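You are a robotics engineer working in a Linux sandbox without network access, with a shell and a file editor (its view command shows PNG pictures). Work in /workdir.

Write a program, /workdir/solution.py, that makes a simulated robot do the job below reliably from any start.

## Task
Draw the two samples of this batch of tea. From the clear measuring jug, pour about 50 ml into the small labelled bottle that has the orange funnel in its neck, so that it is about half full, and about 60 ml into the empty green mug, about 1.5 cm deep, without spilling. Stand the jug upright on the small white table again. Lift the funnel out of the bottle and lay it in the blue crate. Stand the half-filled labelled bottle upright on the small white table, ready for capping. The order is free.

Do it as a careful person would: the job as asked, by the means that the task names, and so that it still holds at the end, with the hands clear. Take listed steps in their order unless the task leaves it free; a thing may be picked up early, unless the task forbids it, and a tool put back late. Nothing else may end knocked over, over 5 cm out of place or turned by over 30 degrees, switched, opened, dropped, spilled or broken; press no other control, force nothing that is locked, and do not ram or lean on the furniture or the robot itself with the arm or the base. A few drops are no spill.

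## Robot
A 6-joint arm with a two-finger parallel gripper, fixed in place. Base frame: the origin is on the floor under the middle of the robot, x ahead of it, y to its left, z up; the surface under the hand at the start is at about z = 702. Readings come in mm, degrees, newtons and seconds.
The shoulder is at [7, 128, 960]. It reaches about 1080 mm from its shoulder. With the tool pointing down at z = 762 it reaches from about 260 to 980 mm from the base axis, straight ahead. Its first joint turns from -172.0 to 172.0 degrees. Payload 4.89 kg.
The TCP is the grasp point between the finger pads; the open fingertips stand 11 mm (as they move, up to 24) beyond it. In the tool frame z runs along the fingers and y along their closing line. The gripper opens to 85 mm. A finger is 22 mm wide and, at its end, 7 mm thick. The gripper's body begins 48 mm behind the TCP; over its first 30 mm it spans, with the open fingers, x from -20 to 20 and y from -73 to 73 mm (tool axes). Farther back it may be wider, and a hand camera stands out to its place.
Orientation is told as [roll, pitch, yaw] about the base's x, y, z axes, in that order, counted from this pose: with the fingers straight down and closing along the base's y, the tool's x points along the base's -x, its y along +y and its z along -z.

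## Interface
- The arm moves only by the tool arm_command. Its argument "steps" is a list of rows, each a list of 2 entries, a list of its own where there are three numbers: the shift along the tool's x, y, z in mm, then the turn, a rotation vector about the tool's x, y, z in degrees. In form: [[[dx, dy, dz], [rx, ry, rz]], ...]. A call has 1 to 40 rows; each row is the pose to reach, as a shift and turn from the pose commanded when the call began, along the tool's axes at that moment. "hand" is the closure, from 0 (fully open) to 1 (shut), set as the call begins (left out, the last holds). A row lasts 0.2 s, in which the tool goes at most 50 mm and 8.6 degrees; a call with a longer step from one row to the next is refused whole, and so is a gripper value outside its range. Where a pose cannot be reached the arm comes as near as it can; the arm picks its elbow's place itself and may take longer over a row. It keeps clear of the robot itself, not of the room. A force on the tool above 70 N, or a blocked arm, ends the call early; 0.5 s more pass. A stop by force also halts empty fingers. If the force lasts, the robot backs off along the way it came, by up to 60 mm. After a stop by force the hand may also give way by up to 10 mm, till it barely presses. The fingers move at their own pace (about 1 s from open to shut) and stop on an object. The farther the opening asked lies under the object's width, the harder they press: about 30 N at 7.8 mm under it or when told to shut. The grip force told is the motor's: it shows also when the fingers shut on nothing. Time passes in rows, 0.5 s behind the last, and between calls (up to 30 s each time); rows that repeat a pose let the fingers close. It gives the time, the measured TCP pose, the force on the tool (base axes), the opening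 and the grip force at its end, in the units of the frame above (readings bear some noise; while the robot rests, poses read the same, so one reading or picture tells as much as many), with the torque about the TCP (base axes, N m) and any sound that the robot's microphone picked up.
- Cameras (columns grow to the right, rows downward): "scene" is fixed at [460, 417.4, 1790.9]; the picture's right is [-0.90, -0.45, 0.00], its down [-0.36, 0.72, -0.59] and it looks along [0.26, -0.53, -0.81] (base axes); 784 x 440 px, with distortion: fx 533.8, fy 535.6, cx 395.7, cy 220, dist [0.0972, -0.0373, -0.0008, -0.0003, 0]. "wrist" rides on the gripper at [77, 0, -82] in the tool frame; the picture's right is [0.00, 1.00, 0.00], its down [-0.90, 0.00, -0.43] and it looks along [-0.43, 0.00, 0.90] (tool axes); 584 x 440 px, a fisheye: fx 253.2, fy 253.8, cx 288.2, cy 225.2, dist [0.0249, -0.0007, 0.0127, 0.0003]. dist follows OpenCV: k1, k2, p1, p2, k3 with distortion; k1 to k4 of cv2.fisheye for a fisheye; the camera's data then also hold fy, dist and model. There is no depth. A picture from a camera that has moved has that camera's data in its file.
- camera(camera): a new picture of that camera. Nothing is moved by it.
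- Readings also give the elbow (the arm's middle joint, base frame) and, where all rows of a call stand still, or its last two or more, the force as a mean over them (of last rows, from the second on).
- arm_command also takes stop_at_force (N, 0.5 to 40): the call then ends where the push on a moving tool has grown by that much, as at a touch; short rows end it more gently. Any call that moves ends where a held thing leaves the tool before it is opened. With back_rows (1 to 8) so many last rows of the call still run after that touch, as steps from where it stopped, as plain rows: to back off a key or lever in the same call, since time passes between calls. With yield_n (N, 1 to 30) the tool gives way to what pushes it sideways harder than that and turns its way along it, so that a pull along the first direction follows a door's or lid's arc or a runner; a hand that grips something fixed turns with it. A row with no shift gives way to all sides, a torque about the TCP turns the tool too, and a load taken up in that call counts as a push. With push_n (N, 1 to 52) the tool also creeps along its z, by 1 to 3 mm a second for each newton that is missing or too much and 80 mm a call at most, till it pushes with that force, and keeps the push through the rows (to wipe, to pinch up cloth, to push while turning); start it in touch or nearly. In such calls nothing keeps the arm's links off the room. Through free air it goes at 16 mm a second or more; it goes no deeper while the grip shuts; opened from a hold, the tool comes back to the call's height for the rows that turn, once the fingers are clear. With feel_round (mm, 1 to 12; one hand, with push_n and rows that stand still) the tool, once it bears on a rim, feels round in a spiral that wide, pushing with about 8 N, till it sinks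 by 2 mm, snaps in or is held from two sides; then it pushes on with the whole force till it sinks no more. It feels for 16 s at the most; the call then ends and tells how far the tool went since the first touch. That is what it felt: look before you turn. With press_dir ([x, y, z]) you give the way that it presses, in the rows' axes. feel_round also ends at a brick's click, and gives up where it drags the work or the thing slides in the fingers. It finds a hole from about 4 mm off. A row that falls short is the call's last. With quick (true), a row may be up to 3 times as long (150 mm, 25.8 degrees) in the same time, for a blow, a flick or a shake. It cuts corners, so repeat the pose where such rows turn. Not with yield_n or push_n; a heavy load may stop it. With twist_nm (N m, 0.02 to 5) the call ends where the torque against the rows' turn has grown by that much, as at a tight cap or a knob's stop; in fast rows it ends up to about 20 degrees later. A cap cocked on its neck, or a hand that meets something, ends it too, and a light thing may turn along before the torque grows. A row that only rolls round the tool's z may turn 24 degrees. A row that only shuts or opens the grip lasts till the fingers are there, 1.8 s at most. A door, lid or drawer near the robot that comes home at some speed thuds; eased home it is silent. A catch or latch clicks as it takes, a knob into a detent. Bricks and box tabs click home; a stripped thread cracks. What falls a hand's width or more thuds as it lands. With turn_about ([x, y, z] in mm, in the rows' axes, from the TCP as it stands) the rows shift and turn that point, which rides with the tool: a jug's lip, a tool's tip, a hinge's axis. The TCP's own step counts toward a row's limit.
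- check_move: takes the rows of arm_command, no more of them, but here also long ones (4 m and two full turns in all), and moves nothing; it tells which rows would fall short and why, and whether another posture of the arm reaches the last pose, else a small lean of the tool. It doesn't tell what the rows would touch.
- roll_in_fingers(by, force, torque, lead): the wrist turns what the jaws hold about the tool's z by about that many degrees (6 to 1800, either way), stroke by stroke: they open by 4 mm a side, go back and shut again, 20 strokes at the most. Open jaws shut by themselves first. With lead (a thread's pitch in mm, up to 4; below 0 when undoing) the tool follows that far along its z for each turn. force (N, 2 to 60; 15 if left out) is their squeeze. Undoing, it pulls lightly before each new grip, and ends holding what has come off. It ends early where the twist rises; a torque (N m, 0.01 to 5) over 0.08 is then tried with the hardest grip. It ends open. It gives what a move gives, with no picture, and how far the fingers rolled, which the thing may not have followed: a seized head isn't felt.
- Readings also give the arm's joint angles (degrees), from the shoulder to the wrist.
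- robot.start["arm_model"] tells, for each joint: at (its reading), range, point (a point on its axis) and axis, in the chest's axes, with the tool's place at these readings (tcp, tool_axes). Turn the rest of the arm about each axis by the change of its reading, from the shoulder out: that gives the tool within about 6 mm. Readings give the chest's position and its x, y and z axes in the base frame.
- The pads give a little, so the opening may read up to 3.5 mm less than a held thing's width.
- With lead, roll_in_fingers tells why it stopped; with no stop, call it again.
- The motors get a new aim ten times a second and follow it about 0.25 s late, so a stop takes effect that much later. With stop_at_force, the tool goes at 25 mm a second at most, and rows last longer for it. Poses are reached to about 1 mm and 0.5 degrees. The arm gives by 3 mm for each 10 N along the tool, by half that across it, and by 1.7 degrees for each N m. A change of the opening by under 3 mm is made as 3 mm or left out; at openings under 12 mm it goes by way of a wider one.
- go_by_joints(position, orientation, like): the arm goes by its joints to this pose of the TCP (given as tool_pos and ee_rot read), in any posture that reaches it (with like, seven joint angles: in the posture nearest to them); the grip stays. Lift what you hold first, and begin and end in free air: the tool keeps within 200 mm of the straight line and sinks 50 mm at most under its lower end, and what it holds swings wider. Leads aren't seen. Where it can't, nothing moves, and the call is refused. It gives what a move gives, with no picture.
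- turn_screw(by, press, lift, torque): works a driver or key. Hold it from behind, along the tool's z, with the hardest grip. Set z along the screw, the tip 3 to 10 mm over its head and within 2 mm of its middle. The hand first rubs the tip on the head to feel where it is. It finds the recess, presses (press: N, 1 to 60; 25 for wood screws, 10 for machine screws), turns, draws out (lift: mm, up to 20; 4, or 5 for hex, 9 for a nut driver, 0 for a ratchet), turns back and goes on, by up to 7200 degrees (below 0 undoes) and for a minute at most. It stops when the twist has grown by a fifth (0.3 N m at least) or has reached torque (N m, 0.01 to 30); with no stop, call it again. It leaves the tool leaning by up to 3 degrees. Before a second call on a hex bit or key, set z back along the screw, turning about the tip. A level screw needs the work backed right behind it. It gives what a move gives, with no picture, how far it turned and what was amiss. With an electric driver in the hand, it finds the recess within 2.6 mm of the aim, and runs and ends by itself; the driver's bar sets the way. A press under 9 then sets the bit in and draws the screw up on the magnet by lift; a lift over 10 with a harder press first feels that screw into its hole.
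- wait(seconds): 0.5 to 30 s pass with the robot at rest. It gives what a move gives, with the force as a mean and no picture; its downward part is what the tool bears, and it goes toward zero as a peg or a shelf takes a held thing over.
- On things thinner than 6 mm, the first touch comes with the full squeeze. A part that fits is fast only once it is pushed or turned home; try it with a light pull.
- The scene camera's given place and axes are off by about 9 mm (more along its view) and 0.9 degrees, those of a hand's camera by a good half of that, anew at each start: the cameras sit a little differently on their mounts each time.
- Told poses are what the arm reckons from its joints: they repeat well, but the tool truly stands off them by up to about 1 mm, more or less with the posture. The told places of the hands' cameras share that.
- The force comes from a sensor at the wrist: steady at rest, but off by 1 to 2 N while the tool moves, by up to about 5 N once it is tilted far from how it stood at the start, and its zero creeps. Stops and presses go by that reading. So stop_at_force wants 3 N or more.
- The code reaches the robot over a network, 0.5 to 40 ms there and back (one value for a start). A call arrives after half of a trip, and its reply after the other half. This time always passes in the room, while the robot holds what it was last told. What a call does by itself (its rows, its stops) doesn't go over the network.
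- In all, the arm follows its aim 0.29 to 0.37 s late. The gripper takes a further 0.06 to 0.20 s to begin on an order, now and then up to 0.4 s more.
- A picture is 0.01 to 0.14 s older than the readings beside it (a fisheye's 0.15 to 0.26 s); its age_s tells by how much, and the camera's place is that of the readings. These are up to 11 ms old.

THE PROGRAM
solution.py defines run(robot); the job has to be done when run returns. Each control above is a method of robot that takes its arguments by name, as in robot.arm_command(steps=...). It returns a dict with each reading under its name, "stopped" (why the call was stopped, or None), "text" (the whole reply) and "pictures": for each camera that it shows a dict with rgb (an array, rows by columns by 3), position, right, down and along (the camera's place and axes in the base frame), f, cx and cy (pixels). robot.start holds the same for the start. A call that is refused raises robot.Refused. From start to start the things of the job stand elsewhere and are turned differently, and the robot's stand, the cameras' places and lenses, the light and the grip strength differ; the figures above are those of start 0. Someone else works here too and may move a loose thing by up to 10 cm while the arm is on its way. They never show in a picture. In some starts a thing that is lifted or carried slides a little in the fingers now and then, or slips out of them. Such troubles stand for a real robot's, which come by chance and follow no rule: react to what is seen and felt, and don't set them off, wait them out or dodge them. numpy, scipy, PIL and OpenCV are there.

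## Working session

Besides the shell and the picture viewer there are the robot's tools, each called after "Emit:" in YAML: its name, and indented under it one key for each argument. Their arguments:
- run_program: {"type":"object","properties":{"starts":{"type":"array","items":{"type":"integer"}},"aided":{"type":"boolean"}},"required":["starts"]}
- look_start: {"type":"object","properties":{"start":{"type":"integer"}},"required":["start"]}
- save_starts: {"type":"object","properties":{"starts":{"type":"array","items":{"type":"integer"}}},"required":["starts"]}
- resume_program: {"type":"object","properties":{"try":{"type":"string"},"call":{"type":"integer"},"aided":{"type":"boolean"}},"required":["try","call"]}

Start 0 reads:
clock: 0.0
tool_pos: [384.2, 278.8, 1209.3]
ee_rot: [0.0, -0.1, 0.0]
ft_force: [0.0, 0.0, 0.0]
wrist_torque: [0.0, 0.0, 0.0]
gripper_width: 85.3
gripper_force: 0.1
joint angles: [22.5, -10.8, 0.0, 89.9, 79.3, 90.0, 22.4]
elbow: [-15.8, -23.9, 1378.1]
chest position: [-0.0, -0.1, 960.0]
chest axes: [[1.0, -0.0002, 0.0], [0.0002, 1.0, 0.0], [0.0, 0.0, 1.0]]
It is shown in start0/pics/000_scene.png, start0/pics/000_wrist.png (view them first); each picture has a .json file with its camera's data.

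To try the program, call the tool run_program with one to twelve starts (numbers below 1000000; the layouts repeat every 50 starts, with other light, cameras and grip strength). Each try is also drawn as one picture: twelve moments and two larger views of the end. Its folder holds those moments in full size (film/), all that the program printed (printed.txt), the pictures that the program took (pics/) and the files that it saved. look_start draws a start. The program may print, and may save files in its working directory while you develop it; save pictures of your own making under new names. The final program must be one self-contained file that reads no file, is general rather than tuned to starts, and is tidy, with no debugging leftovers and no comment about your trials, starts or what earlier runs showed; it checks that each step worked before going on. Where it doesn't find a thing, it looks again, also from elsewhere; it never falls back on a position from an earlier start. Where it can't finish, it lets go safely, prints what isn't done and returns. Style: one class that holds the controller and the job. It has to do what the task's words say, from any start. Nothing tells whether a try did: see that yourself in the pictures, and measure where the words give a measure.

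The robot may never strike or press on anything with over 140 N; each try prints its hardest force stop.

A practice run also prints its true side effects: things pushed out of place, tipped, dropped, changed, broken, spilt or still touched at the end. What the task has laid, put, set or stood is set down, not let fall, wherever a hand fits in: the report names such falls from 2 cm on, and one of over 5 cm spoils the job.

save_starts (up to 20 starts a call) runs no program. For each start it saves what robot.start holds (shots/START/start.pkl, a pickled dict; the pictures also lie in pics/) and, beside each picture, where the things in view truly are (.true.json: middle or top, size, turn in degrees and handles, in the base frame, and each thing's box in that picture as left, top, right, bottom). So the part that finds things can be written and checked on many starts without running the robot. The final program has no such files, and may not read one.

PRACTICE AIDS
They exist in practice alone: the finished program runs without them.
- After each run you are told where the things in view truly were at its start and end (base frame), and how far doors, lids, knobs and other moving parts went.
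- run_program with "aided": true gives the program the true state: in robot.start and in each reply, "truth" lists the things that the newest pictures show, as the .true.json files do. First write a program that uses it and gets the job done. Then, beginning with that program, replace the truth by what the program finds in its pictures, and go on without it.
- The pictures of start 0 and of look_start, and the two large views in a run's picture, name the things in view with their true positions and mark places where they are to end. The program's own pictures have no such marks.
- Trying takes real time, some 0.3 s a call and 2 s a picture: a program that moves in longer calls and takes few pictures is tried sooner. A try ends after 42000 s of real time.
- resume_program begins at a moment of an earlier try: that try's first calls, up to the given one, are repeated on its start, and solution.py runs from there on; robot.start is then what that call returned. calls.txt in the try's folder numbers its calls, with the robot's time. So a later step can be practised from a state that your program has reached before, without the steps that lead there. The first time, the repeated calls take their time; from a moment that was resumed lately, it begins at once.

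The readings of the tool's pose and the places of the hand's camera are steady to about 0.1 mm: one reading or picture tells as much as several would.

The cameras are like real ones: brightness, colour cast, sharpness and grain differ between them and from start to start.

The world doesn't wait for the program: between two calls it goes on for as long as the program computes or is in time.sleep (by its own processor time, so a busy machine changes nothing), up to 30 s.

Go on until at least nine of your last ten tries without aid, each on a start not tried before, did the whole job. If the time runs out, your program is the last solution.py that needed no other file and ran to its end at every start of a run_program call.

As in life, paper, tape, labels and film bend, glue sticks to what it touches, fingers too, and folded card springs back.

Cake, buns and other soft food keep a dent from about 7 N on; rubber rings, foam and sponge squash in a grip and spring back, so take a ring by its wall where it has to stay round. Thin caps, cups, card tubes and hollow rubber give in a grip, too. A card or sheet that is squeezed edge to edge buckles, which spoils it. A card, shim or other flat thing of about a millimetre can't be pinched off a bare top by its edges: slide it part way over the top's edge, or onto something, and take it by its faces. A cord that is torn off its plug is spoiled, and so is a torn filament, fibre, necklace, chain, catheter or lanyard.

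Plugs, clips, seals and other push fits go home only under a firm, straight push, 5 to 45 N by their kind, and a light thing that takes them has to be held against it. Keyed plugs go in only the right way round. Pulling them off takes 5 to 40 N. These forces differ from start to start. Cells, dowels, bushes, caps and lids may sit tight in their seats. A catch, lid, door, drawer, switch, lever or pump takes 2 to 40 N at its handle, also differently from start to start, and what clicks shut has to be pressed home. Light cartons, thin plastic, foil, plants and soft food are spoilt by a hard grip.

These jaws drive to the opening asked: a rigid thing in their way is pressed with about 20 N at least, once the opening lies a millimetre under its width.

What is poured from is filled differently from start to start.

```bash
cd /workdir; ls -laR . | head -50; cat start0/pics/*.json; nproc; free -g; python3 -V; pip list 2>/dev/null
```

```text
.:
total 16
drwxr-xr-x  4 agent agent 4096 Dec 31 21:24 .
drwxr-xr-x 22 root  root  4096 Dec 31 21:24 ..
drwxr-xr-x  2 agent agent 4096 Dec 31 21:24 pics
drwxr-xr-x  3 agent agent 4096 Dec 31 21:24 start0

./pics:
total 8
drwxr-xr-x 2 agent agent 4096 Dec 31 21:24 .
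drwxr-xr-x 4 agent agent 4096 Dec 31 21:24 ..

./start0:
total 12
drwxr-xr-x 3 agent agent 4096 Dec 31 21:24 .
drwxr-xr-x 4 agent agent 4096 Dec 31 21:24 ..
drwxr-xr-x 2 agent agent 4096 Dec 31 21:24 pics

./start0/pics:
total 992
drwxr-xr-x 2 agent agent   4096 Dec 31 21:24 .
drwxr-xr-x 3 agent agent   4096 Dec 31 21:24 ..
-rw-r--r-- 1 agent agent    276 Jan  1  1970 000_scene.json
-rw-r--r-- 1 agent agent 571804 Jan  1  1970 000_scene.png
-rw-r--r-- 1 agent agent    268 Jan  1  1970 000_wrist.json
-rw-r--r-- 1 agent agent 424712 Jan  1  1970 000_wrist.png
{"position": [460.0, 417.4, 1790.9], "right": [-0.8951, -0.4459, 0.0], "down": [-0.3597, 0.722, -0.5911], "along": [0.2636, -0.5291, -0.8066], "f": 533.8, "cx": 395.7, "cy": 220.0, "fy": 535.6, "dist": [0.0972, -0.0373, -0.0008, -0.0003, 0], "model": "radial", "age_s": 0.023}{"position": [306.4, 279.1, 1291.1], "right": [-0.001, 1.0, 0.0002], "down": [0.9011, 0.0008, 0.4336], "along": [0.4336, 0.0006, -0.9011], "f": 253.2, "cx": 288.2, "cy": 225.2, "fy": 253.8, "dist": [0.0249, -0.0007, 0.0127, 0.0003], "model": "fisheye", "age_s": 0.205}2
               total        used        free      shared  buff/cache   available
Mem:               3           0           3           0           0           3
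Swap:              0           0           0
Python 3.13.15
```

View /workdir/start0/pics/000_scene.png

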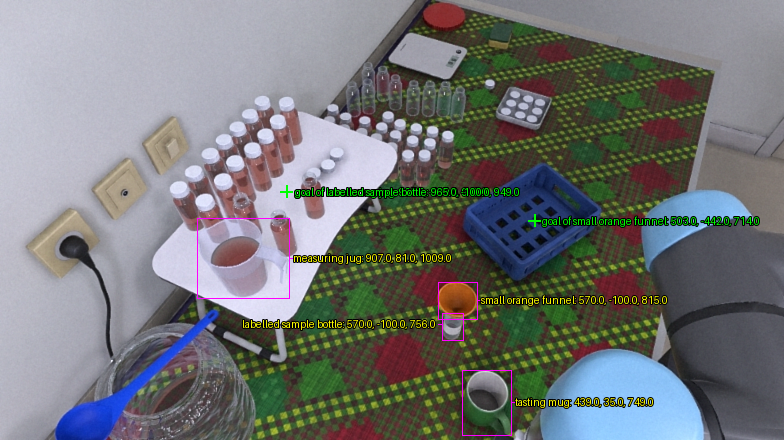

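View /workdir/start0/pics/000_wrist.png

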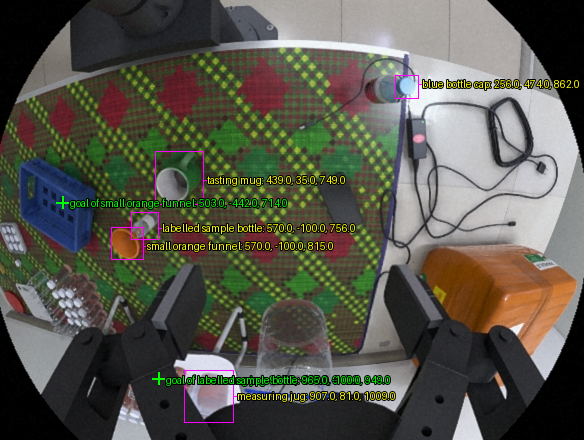

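Emit:
save_starts:
  starts: [0,1,2,3,4,5,6,7,8,9,10,11,12,13,14,15,16,17,18,19]

```text
shots/0: start.pkl, pics/000_scene.true.json, pics/000_wrist.true.json
shots/1: start.pkl, pics/000_scene.true.json, pics/000_wrist.true.json
shots/2: start.pkl, pics/000_scene.true.json, pics/000_wrist.true.json
shots/3: start.pkl, pics/000_scene.true.json, pics/000_wrist.true.json
shots/4: start.pkl, pics/000_scene.true.json, pics/000_wrist.true.json
shots/5: start.pkl, pics/000_scene.true.json, pics/000_wrist.true.json
shots/6: start.pkl, pics/000_scene.true.json, pics/000_wrist.true.json
shots/7: start.pkl, pics/000_scene.true.json, pics/000_wrist.true.json
shots/8: start.pkl, pics/000_scene.true.json, pics/000_wrist.true.json
shots/9: start.pkl, pics/000_scene.true.json, pics/000_wrist.true.json
shots/10: start.pkl, pics/000_scene.true.json, pics/000_wrist.true.json
shots/11: start.pkl, pics/000_scene.true.json, pics/000_wrist.true.json
shots/12: start.pkl, pics/000_scene.true.json, pics/000_wrist.true.json
shots/13: start.pkl, pics/000_scene.true.json, pics/000_wrist.true.json
shots/14: start.pkl, pics/000_scene.true.json, pics/000_wrist.true.json
shots/15: start.pkl, pics/000_scene.true.json, pics/000_wrist.true.json
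shots/16: start.pkl, pics/000_scene.true.json, pics/000_wrist.true.json
shots/17: start.pkl, pics/000_scene.true.json, pics/000_wrist.true.json
shots/18: start.pkl, pics/000_scene.true.json, pics/000_wrist.true.json
shots/19: start.pkl, pics/000_scene.true.json, pics/000_wrist.true.json
```

Emit:
look_start:
  start: 1

```text
clock: 0.0
tool_pos: [446.8, -159.3, 1263.5]
ee_rot: [-0.1, 0.0, 0.1]
ft_force: [0.0, 0.0, 0.0]
wrist_torque: [0.0, 0.0, 0.0]
gripper_width: 85.3
gripper_force: 0.0
joint angles: [-41.0, -10.1, 0.0, 81.2, 71.1, 90.1, -41.1]
elbow: [7.9, 54.1, 1377.8]
chest position: [-0.1, 0.1, 960.0]
chest axes: [[1.0, -0.0002, 0.0], [0.0002, 1.0, 0.0], [0.0, 0.0, 1.0]]
pictures: runs/002_start1/pics/000_scene.png, runs/002_start1/pics/000_wrist.png
```

```bash
cd /workdir; ls -R shots/0 runs; cat shots/0/pics/*.true.json; python3 -c "
import pickle,pprint
d=pickle.load(open('shots/0/start.pkl','rb'))
for k,v in d.items():
    if k=='pictures':
        for c,p in v.items():
            print(c,{a:(b if a!='rgb' else b.shape) for a,b in p.items()})
    else: print(k,repr(v))
"; python3 -c "import numpy,scipy,cv2,PIL;print(numpy.__version__,scipy.__version__,cv2.__version__,PIL.__version__)"
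```

```text
runs:
002_start1

runs/002_start1:
pics

runs/002_start1/pics:
000_scene.json
000_scene.png
000_wrist.json
000_wrist.png

shots/0:
pics
start.pkl

shots/0/pics:
000_scene.json
000_scene.png
000_scene.true.json
000_wrist.json
000_wrist.png
000_wrist.true.json
{"time_s": 0.0, "things": [{"name": "measuring jug", "centre": [907.0, 81.0, 1009.0], "size": [149.0, 98.0, 120.0], "yaw": 10.0, "tilt": 0, "foot_top_z": [949.0, 1069.0], "handles": [[839.0, 69.0, 1021.0]], "box": [197, 218, 289, 298]}, {"name": "labelled sample bottle", "centre": [570.0, -100.0, 756.0], "size": [39.0, 39.0, 108.0], "yaw": -90.0, "tilt": 0, "foot_top_z": [702.0, 810.0], "box": [442, 313, 463, 340]}, {"name": "tasting mug", "centre": [439.0, 35.0, 749.0], "size": [116.0, 78.0, 95.0], "yaw": 146.0, "tilt": 0, "foot_top_z": [702.0, 797.0], "handles": [[395.0, 65.0, 757.0]], "box": [462, 370, 511, 435]}, {"name": "white lap table", "top": [965.0, -100.0, 949.0], "size": [450.0, 260.0], "yaw": -90.0}, {"name": "small orange funnel", "centre": [570.0, -100.0, 815.0], "size": [75.0, 75.0, 74.0], "yaw": -90.0, "tilt": 0, "foot_top_z": [778.0, 853.0], "box": [438, 282, 477, 319]}, {"name": "crate", "top": [503.0, -442.0, 714.0], "size": [232.0, 162.0], "yaw": 62.0}, {"name": "blue bottle cap", "centre": [256.0, 474.0, 862.0], "size": [31.0, 31.0, 12.0], "yaw": -70.0, "tilt": 0, "foot_top_z": [856.0, 868.0]}]}{"time_s": 0.0, "things": [{"name": "measuring jug", "centre": [907.0, 81.0, 1009.0], "size": [149.0, 98.0, 120.0], "yaw": 10.0, "tilt": 0, "foot_top_z": [949.0, 1069.0], "handles": [[839.0, 69.0, 1021.0]], "box": [184, 370, 233, 422]}, {"name": "labelled sample bottle", "centre": [570.0, -100.0, 756.0], "size": [39.0, 39.0, 108.0], "yaw": -90.0, "tilt": 0, "foot_top_z": [702.0, 810.0], "box":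 [131, 212, 158, 239]}, {"name": "tasting mug", "centre": [439.0, 35.0, 749.0], "size": [116.0, 78.0, 95.0], "yaw": 146.0, "tilt": 0, "foot_top_z": [702.0, 797.0], "handles": [[395.0, 65.0, 757.0]], "box": [155, 151, 203, 204]}, {"name": "white lap table", "top": [965.0, -100.0, 949.0], "size": [450.0, 260.0], "yaw": -90.0}, {"name": "small orange funnel", "centre": [570.0, -100.0, 815.0], "size": [75.0, 75.0, 74.0], "yaw": -90.0, "tilt": 0, "foot_top_z": [778.0, 853.0], "box": [111, 227, 143, 259]}, {"name": "crate", "top": [503.0, -442.0, 714.0], "size": [232.0, 162.0], "yaw": 62.0}, {"name": "blue bottle cap", "centre": [256.0, 474.0, 862.0], "size": [31.0, 31.0, 12.0], "yaw": -70.0, "tilt": 0, "foot_top_z": [856.0, 868.0], "box": [395, 75, 418, 98]}]}stopped None
text 'clock: 0.0\ntool_pos: [384.2, 278.8, 1209.3]\nee_rot: [0.0, -0.1, 0.0]\nft_force: [0.0, 0.0, 0.0]\nwrist_torque: [0.0, 0.0, 0.0]\ngripper_width: 85.3\ngripper_force: 0.1\njoint angles: [22.5, -10.8, 0.0, 89.9, 79.3, 90.0, 22.4]\nelbow: [-15.8, -23.9, 1378.1]\nchest position: [-0.0, -0.1, 960.0]\nchest axes: [[1.0, -0.0002, 0.0], [0.0002, 1.0, 0.0], [0.0, 0.0, 1.0]]'
clock 0.0
tool_pos [384.2, 278.8, 1209.3]
ee_rot [0.0, -0.1, 0.0]
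ft_force [0.0, 0.0, 0.0]
wrist_torque [0.0, 0.0, 0.0]
gripper_width 85.3
gripper_force 0.1
joint angles [22.5, -10.8, 0.0, 89.9, 79.3, 90.0, 22.4]
elbow [-15.8, -23.9, 1378.1]
chest position [-0.0, -0.1, 960.0]
chest axes [[1.0, -0.0002, 0.0], [0.0002, 1.0, 0.0], [0.0, 0.0, 1.0]]
scene {'position': array([ 460. ,  417.4, 1790.9]), 'right': array([-0.8951, -0.4459,  0.    ]), 'down': array([-0.3597,  0.722 , -0.5911]), 'along': array([ 0.2636, -0.5291, -0.8066]), 'f': 533.8, 'cx': 395.7, 'cy': 220.0, 'fy': 535.6, 'dist': array([ 0.0972, -0.0373, -0.0008, -0.0003,  0.    ]), 'model': 'radial', 'age_s': 0.023, 'rgb': (440, 784, 3)}
wrist {'position': array([ 306.4,  279.1, 1291.1]), 'right': array([-1.e-03,  1.e+00,  2.e-04]), 'down': array([9.011e-01, 8.000e-04, 4.336e-01]), 'along': array([ 4.336e-01,  6.000e-04, -9.011e-01]), 'f': 253.2, 'cx': 288.2, 'cy': 225.2, 'fy': 253.8, 'dist': array([ 0.0249, -0.0007,  0.0127,  0.0003]), 'model': 'fisheye', 'age_s': 0.205, 'rgb': (440, 584, 3)}
arm_model {'at': [22.45, -10.76, 0.0, 89.94, 79.27, 90.03, 22.41], 'range': [[-170.0, 170.0], [-95.0, 112.0], [0.0, 0.0], [2.0, 164.0], [-66.0, 273.0], [-170.0, 170.0], [-175.0, 175.0]], 'point': [[60.0, 0.0, 0.0], [7.3, 127.5, 0.0], [7.3, 127.5, 0.0], [-16.0, -23.8, 417.5], [339.8, 123.2, 491.1], [291.3, 240.6, 491.1], [383.9, 278.8, 391.3]], 'axis': [[0.0, 0.0, 1.0], [-0.382, 0.9242, 0.0], [0.0, 0.0, 0.0], [-0.382, 0.9242, 0.0], [0.382, -0.9242, 0.0], [-0.9242, -0.382, -0.0015], [0.0016, 0.0001, -1.0]], 'slides': [False, False, False, False, False, False, False], 'tcp': [384.1, 278.8, 249.2], 'tool_axes': [[-1.0, -0.0007, -0.0016], [-0.0007, 1.0, 0.0001], [0.0016, 0.0001, -1.0]]}
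2.3.5 1.16.1 4.12.0 12.3.0
```

View /workdir/runs/002_start1/pics/000_scene.png

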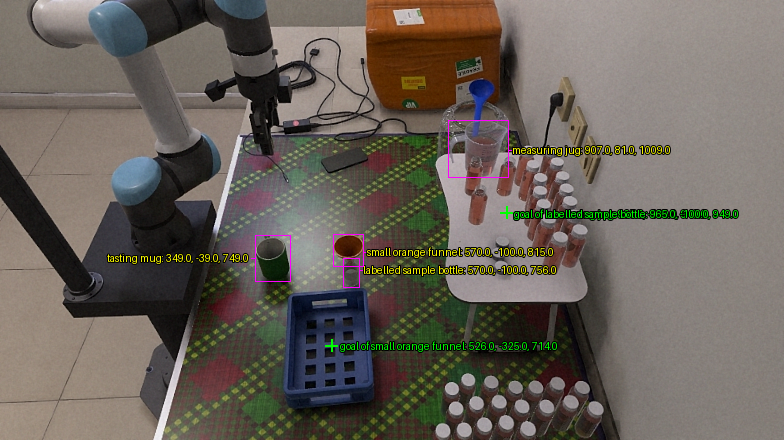

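Emit:
save_starts:
  starts: [20,21,22,23,24,25,26,27,28,29,30,31,32,33,34,35,36,37,38,39]

```text
shots/20: start.pkl, pics/000_scene.true.json, pics/000_wrist.true.json
shots/21: start.pkl, pics/000_scene.true.json, pics/000_wrist.true.json
shots/22: start.pkl, pics/000_scene.true.json, pics/000_wrist.true.json
shots/23: start.pkl, pics/000_scene.true.json, pics/000_wrist.true.json
shots/24: start.pkl, pics/000_scene.true.json, pics/000_wrist.true.json
shots/25: start.pkl, pics/000_scene.true.json, pics/000_wrist.true.json
shots/26: start.pkl, pics/000_scene.true.json, pics/000_wrist.true.json
shots/27: start.pkl, pics/000_scene.true.json, pics/000_wrist.true.json
shots/28: start.pkl, pics/000_scene.true.json, pics/000_wrist.true.json
shots/29: start.pkl, pics/000_scene.true.json, pics/000_wrist.true.json
shots/30: start.pkl, pics/000_scene.true.json, pics/000_wrist.true.json
shots/31: start.pkl, pics/000_scene.true.json, pics/000_wrist.true.json
shots/32: start.pkl, pics/000_scene.true.json, pics/000_wrist.true.json
shots/33: start.pkl, pics/000_scene.true.json, pics/000_wrist.true.json
shots/34: start.pkl, pics/000_scene.true.json, pics/000_wrist.true.json
shots/35: start.pkl, pics/000_scene.true.json, pics/000_wrist.true.json
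shots/36: start.pkl, pics/000_scene.true.json, pics/000_wrist.true.json
shots/37: start.pkl, pics/000_scene.true.json, pics/000_wrist.true.json
shots/38: start.pkl, pics/000_scene.true.json, pics/000_wrist.true.json
shots/39: start.pkl, pics/000_scene.true.json, pics/000_wrist.true.json
```

```bash
cd /workdir; mkdir -p dev; cat > dev/tab.py <<'E'
import json,pickle,glob,os
for s in sorted(int(x) for x in os.listdir('shots')):
    d=pickle.load(open(f'shots/{s}/start.pkl','rb'))
    T={}
    for c in ('scene','wrist'):
        for t in json.load(open(f'shots/{s}/pics/000_{c}.true.json'))['things']: T[t['name']]=t
    f=lambda n:(str([int(v) for v in T[n].get('centre',T[n].get('top'))])+' '+str(int(T[n]['yaw']))) if n in T else '-'
    print(s,'jug',f('measuring jug'),'bot',f('labelled sample bottle'),'mug',f('tasting mug'),'tab',f('white lap table'),'crate',f('crate'),'cam',d['scene']['position'].round(),'tool',[int(v) for v in d['tool_pos']], d['chest position'])
E
python3 dev/tab.py
```

```text
Traceback (most recent call last):
  File "/workdir/dev/tab.py", line 8, in <module>
    print(s,'jug',f('measuring jug'),'bot',f('labelled sample bottle'),'mug',f('tasting mug'),'tab',f('white lap table'),'crate',f('crate'),'cam',d['scene']['position'].round(),'tool',[int(v) for v in d['tool_pos']], d['chest position'])
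                                                                                                                                                  ~^^^^^^^^^
KeyError: 'scene'
```

```bash
cd /workdir; sed -i "s/d\['scene'\]/d['pictures']['scene']/" dev/tab.py; python3 dev/tab.py
```

```text
0 jug [907, 81, 1009] 10 bot [570, -100, 756] -90 mug [439, 35, 749] 146 tab [965, -100, 949] -90 crate [503, -442, 714] 62 cam [ 460.  417. 1791.] tool [384, 278, 1209] [-0.0, -0.1, 960.0]
1 jug [907, 81, 1009] 10 bot [570, -100, 756] -90 mug [349, -39, 749] 109 tab [965, -100, 949] -90 crate [526, -325, 714] -86 cam [  674. -1011.  1952.] tool [446, -159, 1263] [-0.1, 0.1, 960.0]
2 jug [907, 131, 1009] 10 bot [570, -50, 756] -90 mug [306, 158, 749] 54 tab [965, -50, 949] -90 crate [368, -170, 714] 70 cam [ 140.  537. 1616.] tool [376, -343, 1213] [-0.2, -0.0, 960.0]
3 jug [907, 81, 1009] 10 bot [570, -100, 756] -90 mug [534, 55, 749] -72 tab [965, -100, 949] -90 crate [304, -443, 714] 102 cam [ 621.  832. 1838.] tool [275, -346, 1176] [-0.0, -0.1, 959.9]
4 jug [907, 181, 1009] 10 bot [570, 0, 756] -90 mug [534, 163, 749] 46 tab [965, 0, 949] -90 crate [450, -351, 714] -74 cam [ 674.  602. 1604.] tool [458, -27, 1222] [-0.0, -0.0, 960.1]
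5 jug [879, 186, 1009] 180 bot [570, 0, 756] -90 mug [406, 217, 749] -74 tab [965, 0, 949] -90 crate [584, -262, 714] 19 cam [ 260. -866. 1926.] tool [446, -158, 1243] [0.1, 0.2, 960.1]
6 jug [907, 181, 1009] 10 bot [570, 0, 756] -90 mug [555, 220, 749] -96 tab [965, 0, 949] -90 crate [399, -191, 714] 95 cam [ 819. -718. 1622.] tool [482, -113, 1228] [-0.0, -0.1, 960.0]
7 jug [907, 131, 1009] 10 bot [570, -50, 756] -90 mug [742, 187, 749] -170 tab [965, -50, 949] -90 crate [556, -428, 714] 56 cam [ 791.  429. 1761.] tool [343, 181, 1204] [0.2, 0.1, 960.0]
8 jug [957, 81, 1009] 10 bot [620, -100, 756] -90 mug [727, 108, 749] -169 tab [1015, -100, 949] -90 crate [358, -302, 714] -53 cam [ 883. -767. 1721.] tool [548, -184, 1192] [-0.1, 0.1, 959.9]
9 jug [907, 131, 1009] 10 bot [570, -50, 756] -90 mug [465, 150, 749] -29 tab [965, -50, 949] -90 crate [391, -375, 714] -69 cam [ 651.  637. 2047.] tool [557, 63, 1184] [0.1, -0.1, 960.0]
10 jug [907, 131, 1009] 10 bot [570, -50, 756] -90 mug [403, 71, 749] 124 tab [965, -50, 949] -90 crate [565, -410, 714] 50 cam [ 577. -922. 1605.] tool [411, 146, 1187] [-0.1, -0.2, 960.1]
11 jug [907, 181, 1009] 10 bot [570, 0, 756] -90 mug [594, 233, 749] 81 tab - crate [601, -214, 714] -98 cam [ 577.  714. 1462.] tool [469, 70, 1257] [-0.0, -0.0, 960.1]
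12 jug [907, 181, 1009] 10 bot [570, 0, 756] -90 mug [612, 223, 749] 107 tab [965, 0, 949] -90 crate [442, -379, 714] -22 cam [ 583. -760. 1710.] tool [520, -130, 1223] [0.0, 0.0, 960.0]
13 jug [907, 81, 1009] 10 bot [570, -100, 756] -90 mug [382, 0, 749] 85 tab [965, -100, 949] -90 crate [374, -508, 714] 74 cam [ 649.  590. 1488.] tool [472, 37, 1253] [-0.2, 0.1, 960.0]
14 jug [957, 181, 1009] 10 bot [620, 0, 756] -90 mug [645, 186, 749] -135 tab [1015, 0, 949] -90 crate [519, -469, 714] 30 cam [ 516. -727. 1772.] tool [490, 126, 1223] [0.0, 0.0, 960.0]
15 jug [957, 81, 1009] 10 bot [620, -100, 756] -90 mug [751, 100, 749] 29 tab [1015, -100, 949] -90 crate [388, -208, 714] -163 cam [ 867.  722. 1518.] tool [434, -352, 1213] [0.1, -0.3, 960.0]
16 jug [957, 131, 1009] 10 bot [620, -50, 756] -90 mug [350, 87, 749] -120 tab [1015, -50, 949] -90 crate [639, -324, 714] 159 cam [ 576.  467. 1779.] tool [461, -108, 1272] [0.1, -0.1, 960.0]
17 jug [874, 146, 1009] 179 bot [570, -50, 756] -90 mug [342, -18, 749] -108 tab [965, -50, 949] -90 crate [515, -359, 714] 7 cam [ 679.  452. 1726.] tool [452, 143, 1257] [-0.0, -0.0, 959.9]
18 jug [957, 81, 1009] 10 bot [620, -100, 756] -90 mug [456, 96, 749] 117 tab [1015, -100, 949] -90 crate [541, -478, 714] -179 cam [  809. -1009.  2033.] tool [465, 88, 1262] [-0.0, 0.0, 960.1]
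19 jug [907, 131, 1009] 10 bot [570, -50, 756] -90 mug [327, 112, 749] -50 tab [965, -50, 949] -90 crate [362, -390, 714] -74 cam [ 787. -782. 1718.] tool [498, 255, 1177] [-0.2, 0.1, 959.9]
20 jug [907, 131, 1009] 10 bot [570, -50, 756] -90 mug [634, 166, 749] 131 tab [965, -50, 949] -90 crate [372, -187, 714] -84 cam [ 640. -794. 1625.] tool [384, -277, 1269] [0.0, -0.1, 959.9]
21 jug [957, 131, 1009] 10 bot [620, -50, 756] -90 mug [452, -37, 749] 84 tab [1015, -50, 949] -90 crate [462, -313, 714] -19 cam [ 779. -979. 1952.] tool [433, -192, 1272] [0.1, -0.0, 960.2]
22 jug [957, 131, 1009] 10 bot [620, -50, 756] -90 mug [417, 71, 749] -64 tab [1015, -50, 949] -90 crate [413, -244, 714] -73 cam [ 984. -746. 1629.] tool [474, 17, 1275] [0.1, 0.0, 960.2]
23 jug [907, 181, 1009] 10 bot [570, 0, 756] -90 mug [571, 159, 749] -112 tab [965, 0, 949] -90 crate [417, -318, 714] -158 cam [ 913. -628. 1739.] tool [488, 275, 1175] [0.1, 0.0, 960.1]
24 jug [907, 131, 1009] 10 bot [570, -50, 756] -90 mug [616, 79, 749] 134 tab [965, -50, 949] -90 crate [403, -271, 714] -62 cam [ 437. -938. 1971.] tool [431, -358, 1240] [0.1, -0.0, 959.9]
25 jug [909, 132, 1009] -179 bot [570, -50, 756] -90 mug [478, 154, 749] 64 tab [965, -50, 949] -90 crate [384, -206, 714] -99 cam [ 800.  669. 1618.] tool [530, -184, 1206] [0.3, 0.0, 960.0]
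26 jug [957, 181, 1009] 10 bot [620, 0, 756] -90 mug [763, 78, 749] 114 tab [1015, 0, 949] -90 crate [473, -390, 714] -107 cam [ 864.  607. 2061.] tool [455, -283, 1213] [0.0, 0.1, 960.1]
27 jug [907, 131, 1009] 10 bot [570, -50, 756] -90 mug [421, -38, 749] 171 tab [956, -51, 932] -90 crate [428, -396, 714] 139 cam [ 676. -787. 1722.] tool [612, 1, 1169] [0.0, 0.1, 960.1]
28 jug [907, 131, 1009] 10 bot [570, -50, 756] -90 mug [550, 170, 749] -149 tab - crate [598, -301, 714] 44 cam [ 590.  649. 1465.] tool [464, -96, 1277] [-0.1, -0.2, 960.1]
29 jug [907, 81, 1009] 10 bot [570, -100, 756] -90 mug [347, 8, 749] -174 tab - crate [317, -290, 714] -149 cam [ 847.  626. 1564.] tool [478, -291, 1224] [0.1, 0.1, 959.8]
30 jug [907, 131, 1009] 10 bot [570, -50, 756] -90 mug [578, 183, 749] 10 tab [965, -50, 949] -90 crate [544, -364, 714] 134 cam [ 845. -694. 1703.] tool [460, 63, 1202] [0.1, 0.1, 960.0]
31 jug [907, 81, 1009] 10 bot [570, -100, 756] -90 mug [619, 32, 749] 171 tab [965, -100, 949] -90 crate [424, -560, 714] -92 cam [ 829. -925. 1688.] tool [474, -8, 1273] [-0.1, -0.0, 959.9]
32 jug [907, 131, 1009] 10 bot [570, -50, 756] -90 mug [367, 120, 749] 81 tab [965, -50, 949] -90 crate [297, -325, 714] 91 cam [  996. -1129.  1787.] tool [425, 117, 1198] [0.2, 0.1, 960.2]
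33 jug [907, 131, 1009] 10 bot [570, -50, 756] -90 mug [282, 93, 749] 159 tab [965, -50, 949] -90 crate [365, -384, 714] -96 cam [ 689.  613. 1593.] tool [526, -191, 1197] [-0.1, -0.1, 960.2]
34 jug [907, 181, 1009] 10 bot [570, 0, 756] -90 mug [620, 147, 749] -141 tab [965, 0, 949] -90 crate [408, -340, 714] -53 cam [ 602. -750. 1720.] tool [504, -244, 1204] [0.1, -0.0, 960.2]
35 jug [907, 131, 1009] 10 bot [570, -50, 756] -90 mug [381, 171, 749] -1 tab [965, -50, 949] -90 crate [294, -349, 714] 141 cam [ -10. -995. 1867.] tool [528, 98, 1230] [0.1, -0.2, 960.1]
36 jug [957, 81, 1009] 10 bot [620, -100, 756] -90 mug [825, 91, 749] -45 tab [1015, -100, 949] -90 crate [594, -545, 714] -5 cam [ 898. -788. 1744.] tool [420, -325, 1251] [0.0, -0.2, 959.9]
37 jug [907, 131, 1009] 10 bot [570, -50, 756] -90 mug [527, 66, 749] -99 tab [965, -50, 949] -90 crate [578, -430, 714] 70 cam [ 770. -874. 1602.] tool [438, 118, 1219] [-0.0, 0.2, 959.9]
38 jug [907, 131, 1009] 10 bot [570, -50, 756] -90 mug [703, 143, 749] 112 tab [965, -50, 949] -90 crate [528, -395, 714] -112 cam [ 386. -812. 1732.] tool [319, 220, 1267] [0.0, -0.1, 960.0]
39 jug [907, 81, 1009] 10 bot [570, -100, 756] -90 mug [507, 123, 749] 62 tab [965, -100, 949] -90 crate [422, -375, 714] 5 cam [ 568. -798. 1672.] tool [489, -18, 1243] [-0.0, 0.1, 960.0]
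```

```bash
cd /workdir; cat > dev/mont.py <<'E'
import sys,pickle,cv2,numpy as np
cam=sys.argv[1]; out=sys.argv[2]; ss=[int(x) for x in sys.argv[3:]]
ims=[]
for s in ss:
    im=pickle.load(open(f'shots/{s}/start.pkl','rb'))['pictures'][cam]['rgb'][:,:,::-1].copy()
    cv2.putText(im,str(s),(5,25),0,0.8,(0,255,255),2); ims.append(im)
while len(ims)%2: ims.append(ims[0]*0)
cv2.imwrite(out,np.vstack([np.hstack(ims[i:i+2]) for i in range(0,len(ims),2)]))
E
python3 dev/mont.py scene pics/m1.png 5 17 25 36 26 27; for s in 5 17 25 27; do python3 -c "
import json
for t in json.load(open('shots/$s/pics/000_scene.true.json'))['things']: print(t)
"; done; cat shots/*/pics/*.true.json | grep -o '"name": "[^"]*"' | sort | uniq -c
```

```text
{'name': 'measuring jug', 'centre': [879.0, 186.0, 1009.0], 'size': [149.0, 98.0, 120.0], 'yaw': 180.0, 'tilt': 0, 'foot_top_z': [949.0, 1069.0], 'handles': [[948.0, 186.0, 1021.0]], 'box': [394, 109, 444, 163]}
{'name': 'labelled sample bottle', 'centre': [570.0, 0.0, 756.0], 'size': [39.0, 39.0, 108.0], 'yaw': -90.0, 'tilt': 0, 'foot_top_z': [702.0, 810.0], 'box': [343, 268, 359, 295]}
{'name': 'tasting mug', 'centre': [406.0, 217.0, 749.0], 'size': [116.0, 78.0, 95.0], 'yaw': -74.0, 'tilt': 0, 'foot_top_z': [702.0, 797.0], 'handles': [[421.0, 165.0, 757.0]], 'box': [249, 224, 282, 265]}
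{'name': 'white lap table', 'top': [965.0, 0.0, 949.0], 'size': [450.0, 260.0], 'yaw': -90.0}
{'name': 'small orange funnel', 'centre': [570.0, 0.0, 815.0], 'size': [75.0, 75.0, 74.0], 'yaw': -90.0, 'tilt': 0, 'foot_top_z': [778.0, 853.0], 'box': [335, 245, 364, 276]}
{'name': 'crate', 'top': [584.0, -262.0, 714.0], 'size': [232.0, 162.0], 'yaw': 19.0}
{'name': 'measuring jug', 'centre': [874.0, 146.0, 1009.0], 'size': [149.0, 98.0, 120.0], 'yaw': 179.0, 'tilt': 0, 'foot_top_z': [949.0, 1069.0], 'handles': [[943.0, 145.0, 1021.0]], 'box': [184, 286, 302, 386]}
{'name': 'labelled sample bottle', 'centre': [570.0, -50.0, 756.0], 'size': [39.0, 39.0, 108.0], 'yaw': -90.0, 'tilt': 0, 'foot_top_z': [702.0, 810.0], 'box': [447, 290, 472, 320]}
{'name': 'tasting mug', 'centre': [342.0, -18.0, 749.0], 'size': [116.0, 78.0, 95.0], 'yaw': -108.0, 'tilt': 0, 'foot_top_z': [702.0, 797.0], 'handles': [[325.0, -69.0, 757.0]], 'box': [557, 287, 615, 358]}
{'name': 'white lap table', 'top': [965.0, -50.0, 949.0], 'size': [450.0, 260.0], 'yaw': -90.0}
{'name': 'small orange funnel', 'centre': [570.0, -50.0, 815.0], 'size': [75.0, 75.0, 74.0], 'yaw': -90.0, 'tilt': 0, 'foot_top_z': [778.0, 853.0], 'box': [441, 253, 487, 296]}
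{'name': 'crate', 'top': [515.0, -359.0, 714.0], 'size': [232.0, 162.0], 'yaw': 7.0}
{'name': 'measuring jug', 'centre': [909.0, 132.0, 1009.0], 'size': [149.0, 98.0, 120.0], 'yaw': -179.0, 'tilt': 0, 'foot_top_z': [949.0, 1069.0], 'handles': [[977.0, 133.0, 1021.0]], 'box': [162, 253, 282, 362]}
{'name': 'labelled sample bottle', 'centre': [570.0, -50.0, 756.0], 'size': [39.0, 39.0, 108.0], 'yaw': -90.0, 'tilt': 0, 'foot_top_z': [702.0, 810.0], 'box': [419, 279, 440, 322]}
{'name': 'tasting mug', 'centre': [478.0, 154.0, 749.0], 'size': [116.0, 78.0, 95.0], 'yaw': 64.0, 'tilt': 0, 'foot_top_z': [702.0, 797.0], 'handles': [[501.0, 202.0, 757.0]], 'box': [488, 335, 541, 409]}
{'name': 'white lap table', 'top': [965.0, -50.0, 949.0], 'size': [450.0, 260.0], 'yaw': -90.0}
{'name': 'small orange funnel', 'centre': [570.0, -50.0, 815.0], 'size': [75.0, 75.0, 74.0], 'yaw': -90.0, 'tilt': 0, 'foot_top_z': [778.0, 853.0], 'box': [411, 248, 453, 292]}
{'name': 'crate', 'top': [384.0, -206.0, 714.0], 'size': [232.0, 162.0], 'yaw': -99.0}
{'name': 'open tea bottle', 'centre': [890.0, -55.0, 1003.0], 'size': [39.0, 39.0, 108.0], 'yaw': 50.0, 'tilt': 0, 'foot_top_z': [949.0, 1057.0], 'box': [227, 193, 260, 253]}
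{'name': 'measuring jug', 'centre': [907.0, 131.0, 1009.0], 'size': [149.0, 98.0, 120.0], 'yaw': 10.0, 'tilt': 0, 'foot_top_z': [949.0, 1069.0], 'handles': [[840.0, 119.0, 1021.0]], 'box': [470, 109, 525, 160]}
{'name': 'labelled sample bottle', 'centre': [570.0, -50.0, 756.0], 'size': [39.0, 39.0, 108.0], 'yaw': -90.0, 'tilt': 0, 'foot_top_z': [702.0, 810.0], 'box': [374, 220, 386, 242]}
{'name': 'tasting mug', 'centre': [421.0, -38.0, 749.0], 'size': [116.0, 78.0, 95.0], 'yaw': 171.0, 'tilt': 0, 'foot_top_z': [702.0, 797.0], 'handles': [[368.0, -30.0, 757.0]], 'box': [320, 207, 354, 242]}
{'name': 'white lap table', 'top': [965.0, -50.0, 949.0], 'size': [450.0, 260.0], 'yaw': -90.0}
{'name': 'small orange funnel', 'centre': [570.0, -50.0, 815.0], 'size': [75.0, 75.0, 74.0], 'yaw': -90.0, 'tilt': 0, 'foot_top_z': [778.0, 853.0], 'box': [367, 200, 392, 226]}
{'name': 'crate', 'top': [428.0, -396.0, 714.0], 'size': [232.0, 162.0], 'yaw': 139.0}
{'name': 'open tea bottle', 'centre': [892.0, 45.0, 1003.0], 'size': [39.0, 39.0, 108.0], 'yaw': -20.0, 'tilt': 0, 'foot_top_z': [949.0, 1057.0], 'box': [481, 140, 500, 175]}
{'name': 'open tea bottle', 'centre': [890.0, -55.0, 1003.0], 'size': [39.0, 39.0, 108.0], 'yaw': 50.0, 'tilt': 0, 'foot_top_z': [949.0, 1057.0], 'box': [482, 165, 503, 200]}
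{'name': 'open tea bottle', 'centre': [974.0, 42.0, 1003.0], 'size': [39.0, 39.0, 108.0], 'yaw': -90.0, 'tilt': 0, 'foot_top_z': [949.0, 1057.0], 'box': [508, 143, 530, 177]}
{'name': 'white screw cap', 'centre': [942.0, -136.0, 956.0], 'size': [31.0, 30.0, 14.0], 'yaw': -90.0, 'tilt': 0, 'foot_top_z': [949.0, 962.0], 'box': [505, 211, 518, 223]}
{'name': 'white screw cap', 'centre': [927.0, -170.0, 956.0], 'size': [31.0, 30.0, 14.0], 'yaw': 120.0, 'tilt': 0, 'foot_top_z': [949.0, 962.0], 'box': [501, 221, 514, 233]}
{'name': 'white lap table', 'centre': [956.0, -51.0, 932.0], 'size': [495.0, 309.0, 33.0], 'yaw': -90.0, 'tilt': 0, 'foot_top_z': [916.0, 949.0], 'box': [457, 137, 589, 276]}
{'name': 'white screw cap', 'centre': [1026.0, 22.0, 1053.0], 'size': [31.0, 30.0, 14.0], 'yaw': -43.0, 'tilt': 0, 'foot_top_z': [1046.0, 1060.0], 'box': [539, 146, 552, 157]}
{'name': 'white screw cap', 'centre': [1025.0, -69.0, 1053.0], 'size': [31.0, 30.0, 14.0], 'yaw': 51.0, 'tilt': 0, 'foot_top_z': [1046.0, 1060.0], 'box': [545, 169, 559, 180]}
{'name': 'white screw cap', 'centre': [927.0, -209.0, 956.0], 'size': [31.0, 30.0, 14.0], 'yaw': -30.0, 'tilt': 0, 'foot_top_z': [949.0, 962.0], 'box': [504, 233, 516, 245]}
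{'name': 'white screw cap', 'centre': [1025.0, 75.0, 1053.0], 'size': [31.0, 30.0, 14.0], 'yaw': -90.0, 'tilt': 0, 'foot_top_z': [1046.0, 1060.0], 'box': [535, 133, 549, 143]}
      2 "name": "blue bottle cap"
     80 "name": "crate"
     80 "name": "labelled sample bottle"
     80 "name": "measuring jug"
     18 "name": "open tea bottle"
     80 "name": "small orange funnel"
     80 "name": "tasting mug"
     76 "name": "white lap table"
     12 "name": "white screw cap"
```

View /workdir/pics/m1.png

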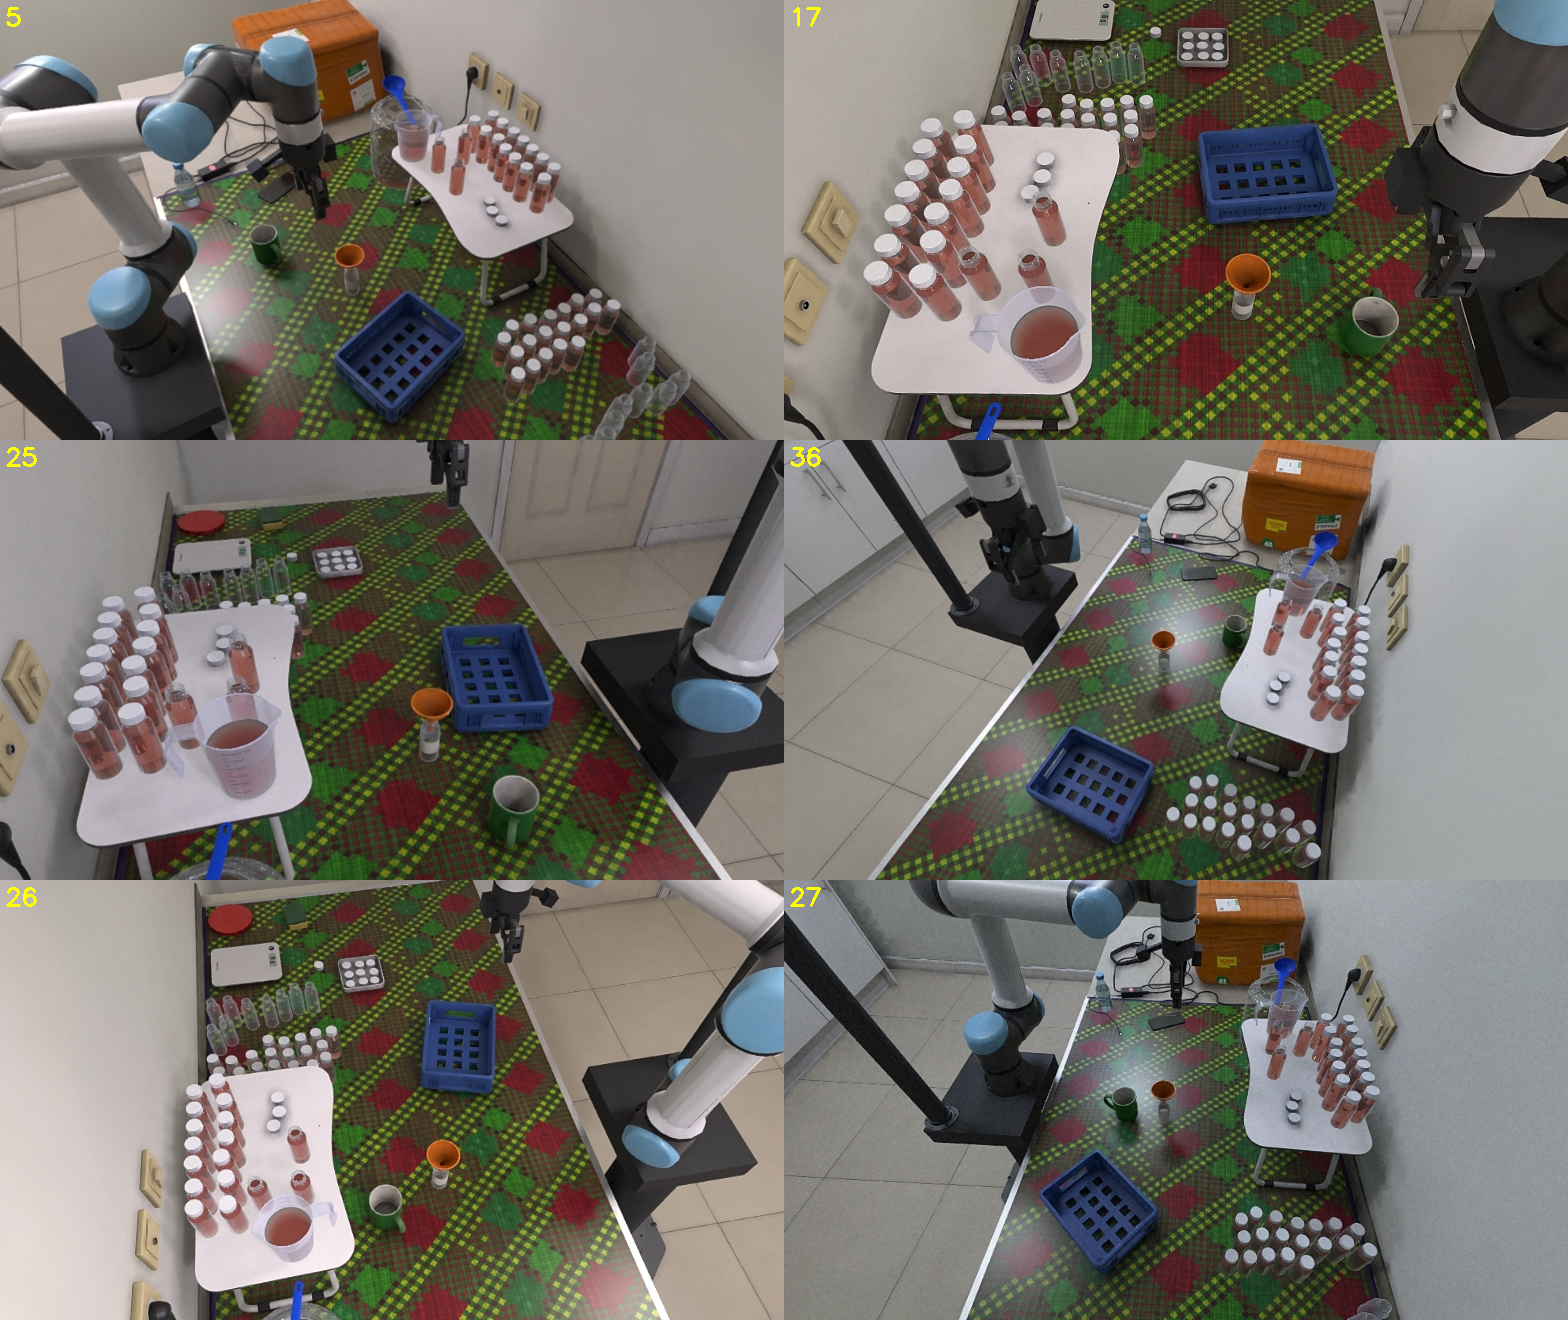

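```bash
cd /workdir; cat > dev/lib.py <<'E'
import numpy as np, cv2, json, pickle
from scipy.spatial.transform import Rotation as Rot
R0=np.diag([-1.,1,-1])
def rpy2R(e): return Rot.from_euler('xyz',e,degrees=True).as_matrix()@R0
def R2rpy(R): return Rot.from_matrix(R@R0).as_euler('xyz',degrees=True)
def rv(v): return Rot.from_rotvec(np.asarray(v,float),degrees=True).as_matrix()
def unit(v): v=np.asarray(v,float); return v/np.linalg.norm(v)
def frame(z,x):
    z=unit(z); x=np.asarray(x,float); x=unit(x-z*(x@z)); return np.column_stack([x,np.cross(z,x),z])
CAMP=np.array([77.,0,-82]); CAMZ=unit([-0.4336,0,0.9011])
def lookpose(cam,target,xhint):
    F=frame(np.asarray(target,float)-cam,xhint)
    C=frame(CAMZ,[1,0,0])
    R=F@C.T
    return np.asarray(cam,float)-R@CAMP,R
class Arm:
    def __init__(s,robot):
        s.r=robot; s.take(robot.start); s.log=[]
    def take(s,d):
        s.d=d; s.p=np.array(d['tool_pos'],float); s.R=rpy2R(d['ee_rot']); return d
    def rows(s,poses):
        return [[(s.R.T@(p-s.p)).tolist(),Rot.from_matrix(s.R.T@R).as_rotvec(degrees=True).tolist()] for p,R in poses]
    def line(s,p,R,v=40,w=7,p0=None,R0_=None):
        p0=s.p if p0 is None else p0; Ra=s.R if R0_ is None else R0_
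        p=np.asarray(p,float); r=Rot.from_matrix(Ra.T@R).as_rotvec(degrees=True)
        n=int(max(1,np.ceil(np.linalg.norm(p-p0)/v),np.ceil(np.linalg.norm(r)/w)))
        return [(p0+(p-p0)*k/n,Ra@rv(r*k/n)) for k in range(1,n+1)]
    def run(s,poses,**k):
        for i in range(0,len(poses),40):
            d=s.take(s.r.arm_command(steps=s.rows(poses[i:i+40]),**k))
            if d['stopped']: print('STOP',d['stopped']); break
        return d
    def go(s,p,R=None,v=40,w=7,**k):
        R=s.R if R is None else R
        d=s.run(s.line(p,R,v,w),**k)
        e=np.linalg.norm(s.p-p)
        if e>3: print('short',e,d['text'])
        return d
    def grip(s,w,n=6): return s.take(s.r.arm_command(steps=[[[0,0,0],[0,0,0]]]*n,hand=float(np.clip(1-w/85,0,1))))
    def pic(s,name,cam='wrist'):
        d=s.r.camera(camera=cam); p=d['pictures'][cam]
        pickle.dump(dict(p,tool_p=s.p,tool_R=s.R,truth=d.get('truth')),open(name+'.pkl','wb')); return p
    def th(s,n,d=None):
        for t in (d or s.r.start)['truth']:
            if t['name']==n: return t
E
cat > dev/e1.py <<'E'
def run(robot):
    a=Arm(robot)
    print(robot.start['truth']); print(dir(robot))
    j=a.th('measuring jug'); J=np.array(j['centre']); f=np.array(a.th('small orange funnel')['centre']); m=np.array(a.th('tasting mug')['centre'])
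    d=a.go(np.array([600,J[1],1200.]),rpy2R([0,0,0]))
    print(d['text']); print({k:v for k,v in d.items() if k not in('pictures','text')}, list(d['pictures']))
    p,R=lookpose(np.array([J[0]-120,J[1],1290]),J,[-1,0,0]); a.go(p,R); a.pic('top')
    p,R=lookpose(np.array([J[0]-60,J[1]-130,1290]),J+[30,-130,-60],[-1,0,0]); a.go(p,R); a.pic('top2')
    a.go(np.array([650,J[1],1150.]),rpy2R([0,-30,0]))
    p,R=lookpose(np.array([J[0]-230,J[1],1030]),J,[0,0,-1]); a.go(p,R); a.pic('side')
    p,R=lookpose(np.array([J[0]-190,J[1]+130,1040]),J,[0,0,-1]); a.go(p,R); a.pic('side2')
    a.go(np.array([650,J[1],1150.]),rpy2R([0,-30,0]))
    p,R=lookpose(f+[-80,0,190],f,[-1,0,0]); a.go(p,R); a.pic('fun')
    p,R=lookpose(m+[-40,0,220],m,[-1,0,0]); a.go(p,R); a.pic('mug')
    print(robot.wait(seconds=2)['text'])
    print(robot.check_move(steps=[[[0,0,900],[0,0,0]]]))
E
cat dev/lib.py dev/e1.py > solution.py
```

```text
(no output)
```

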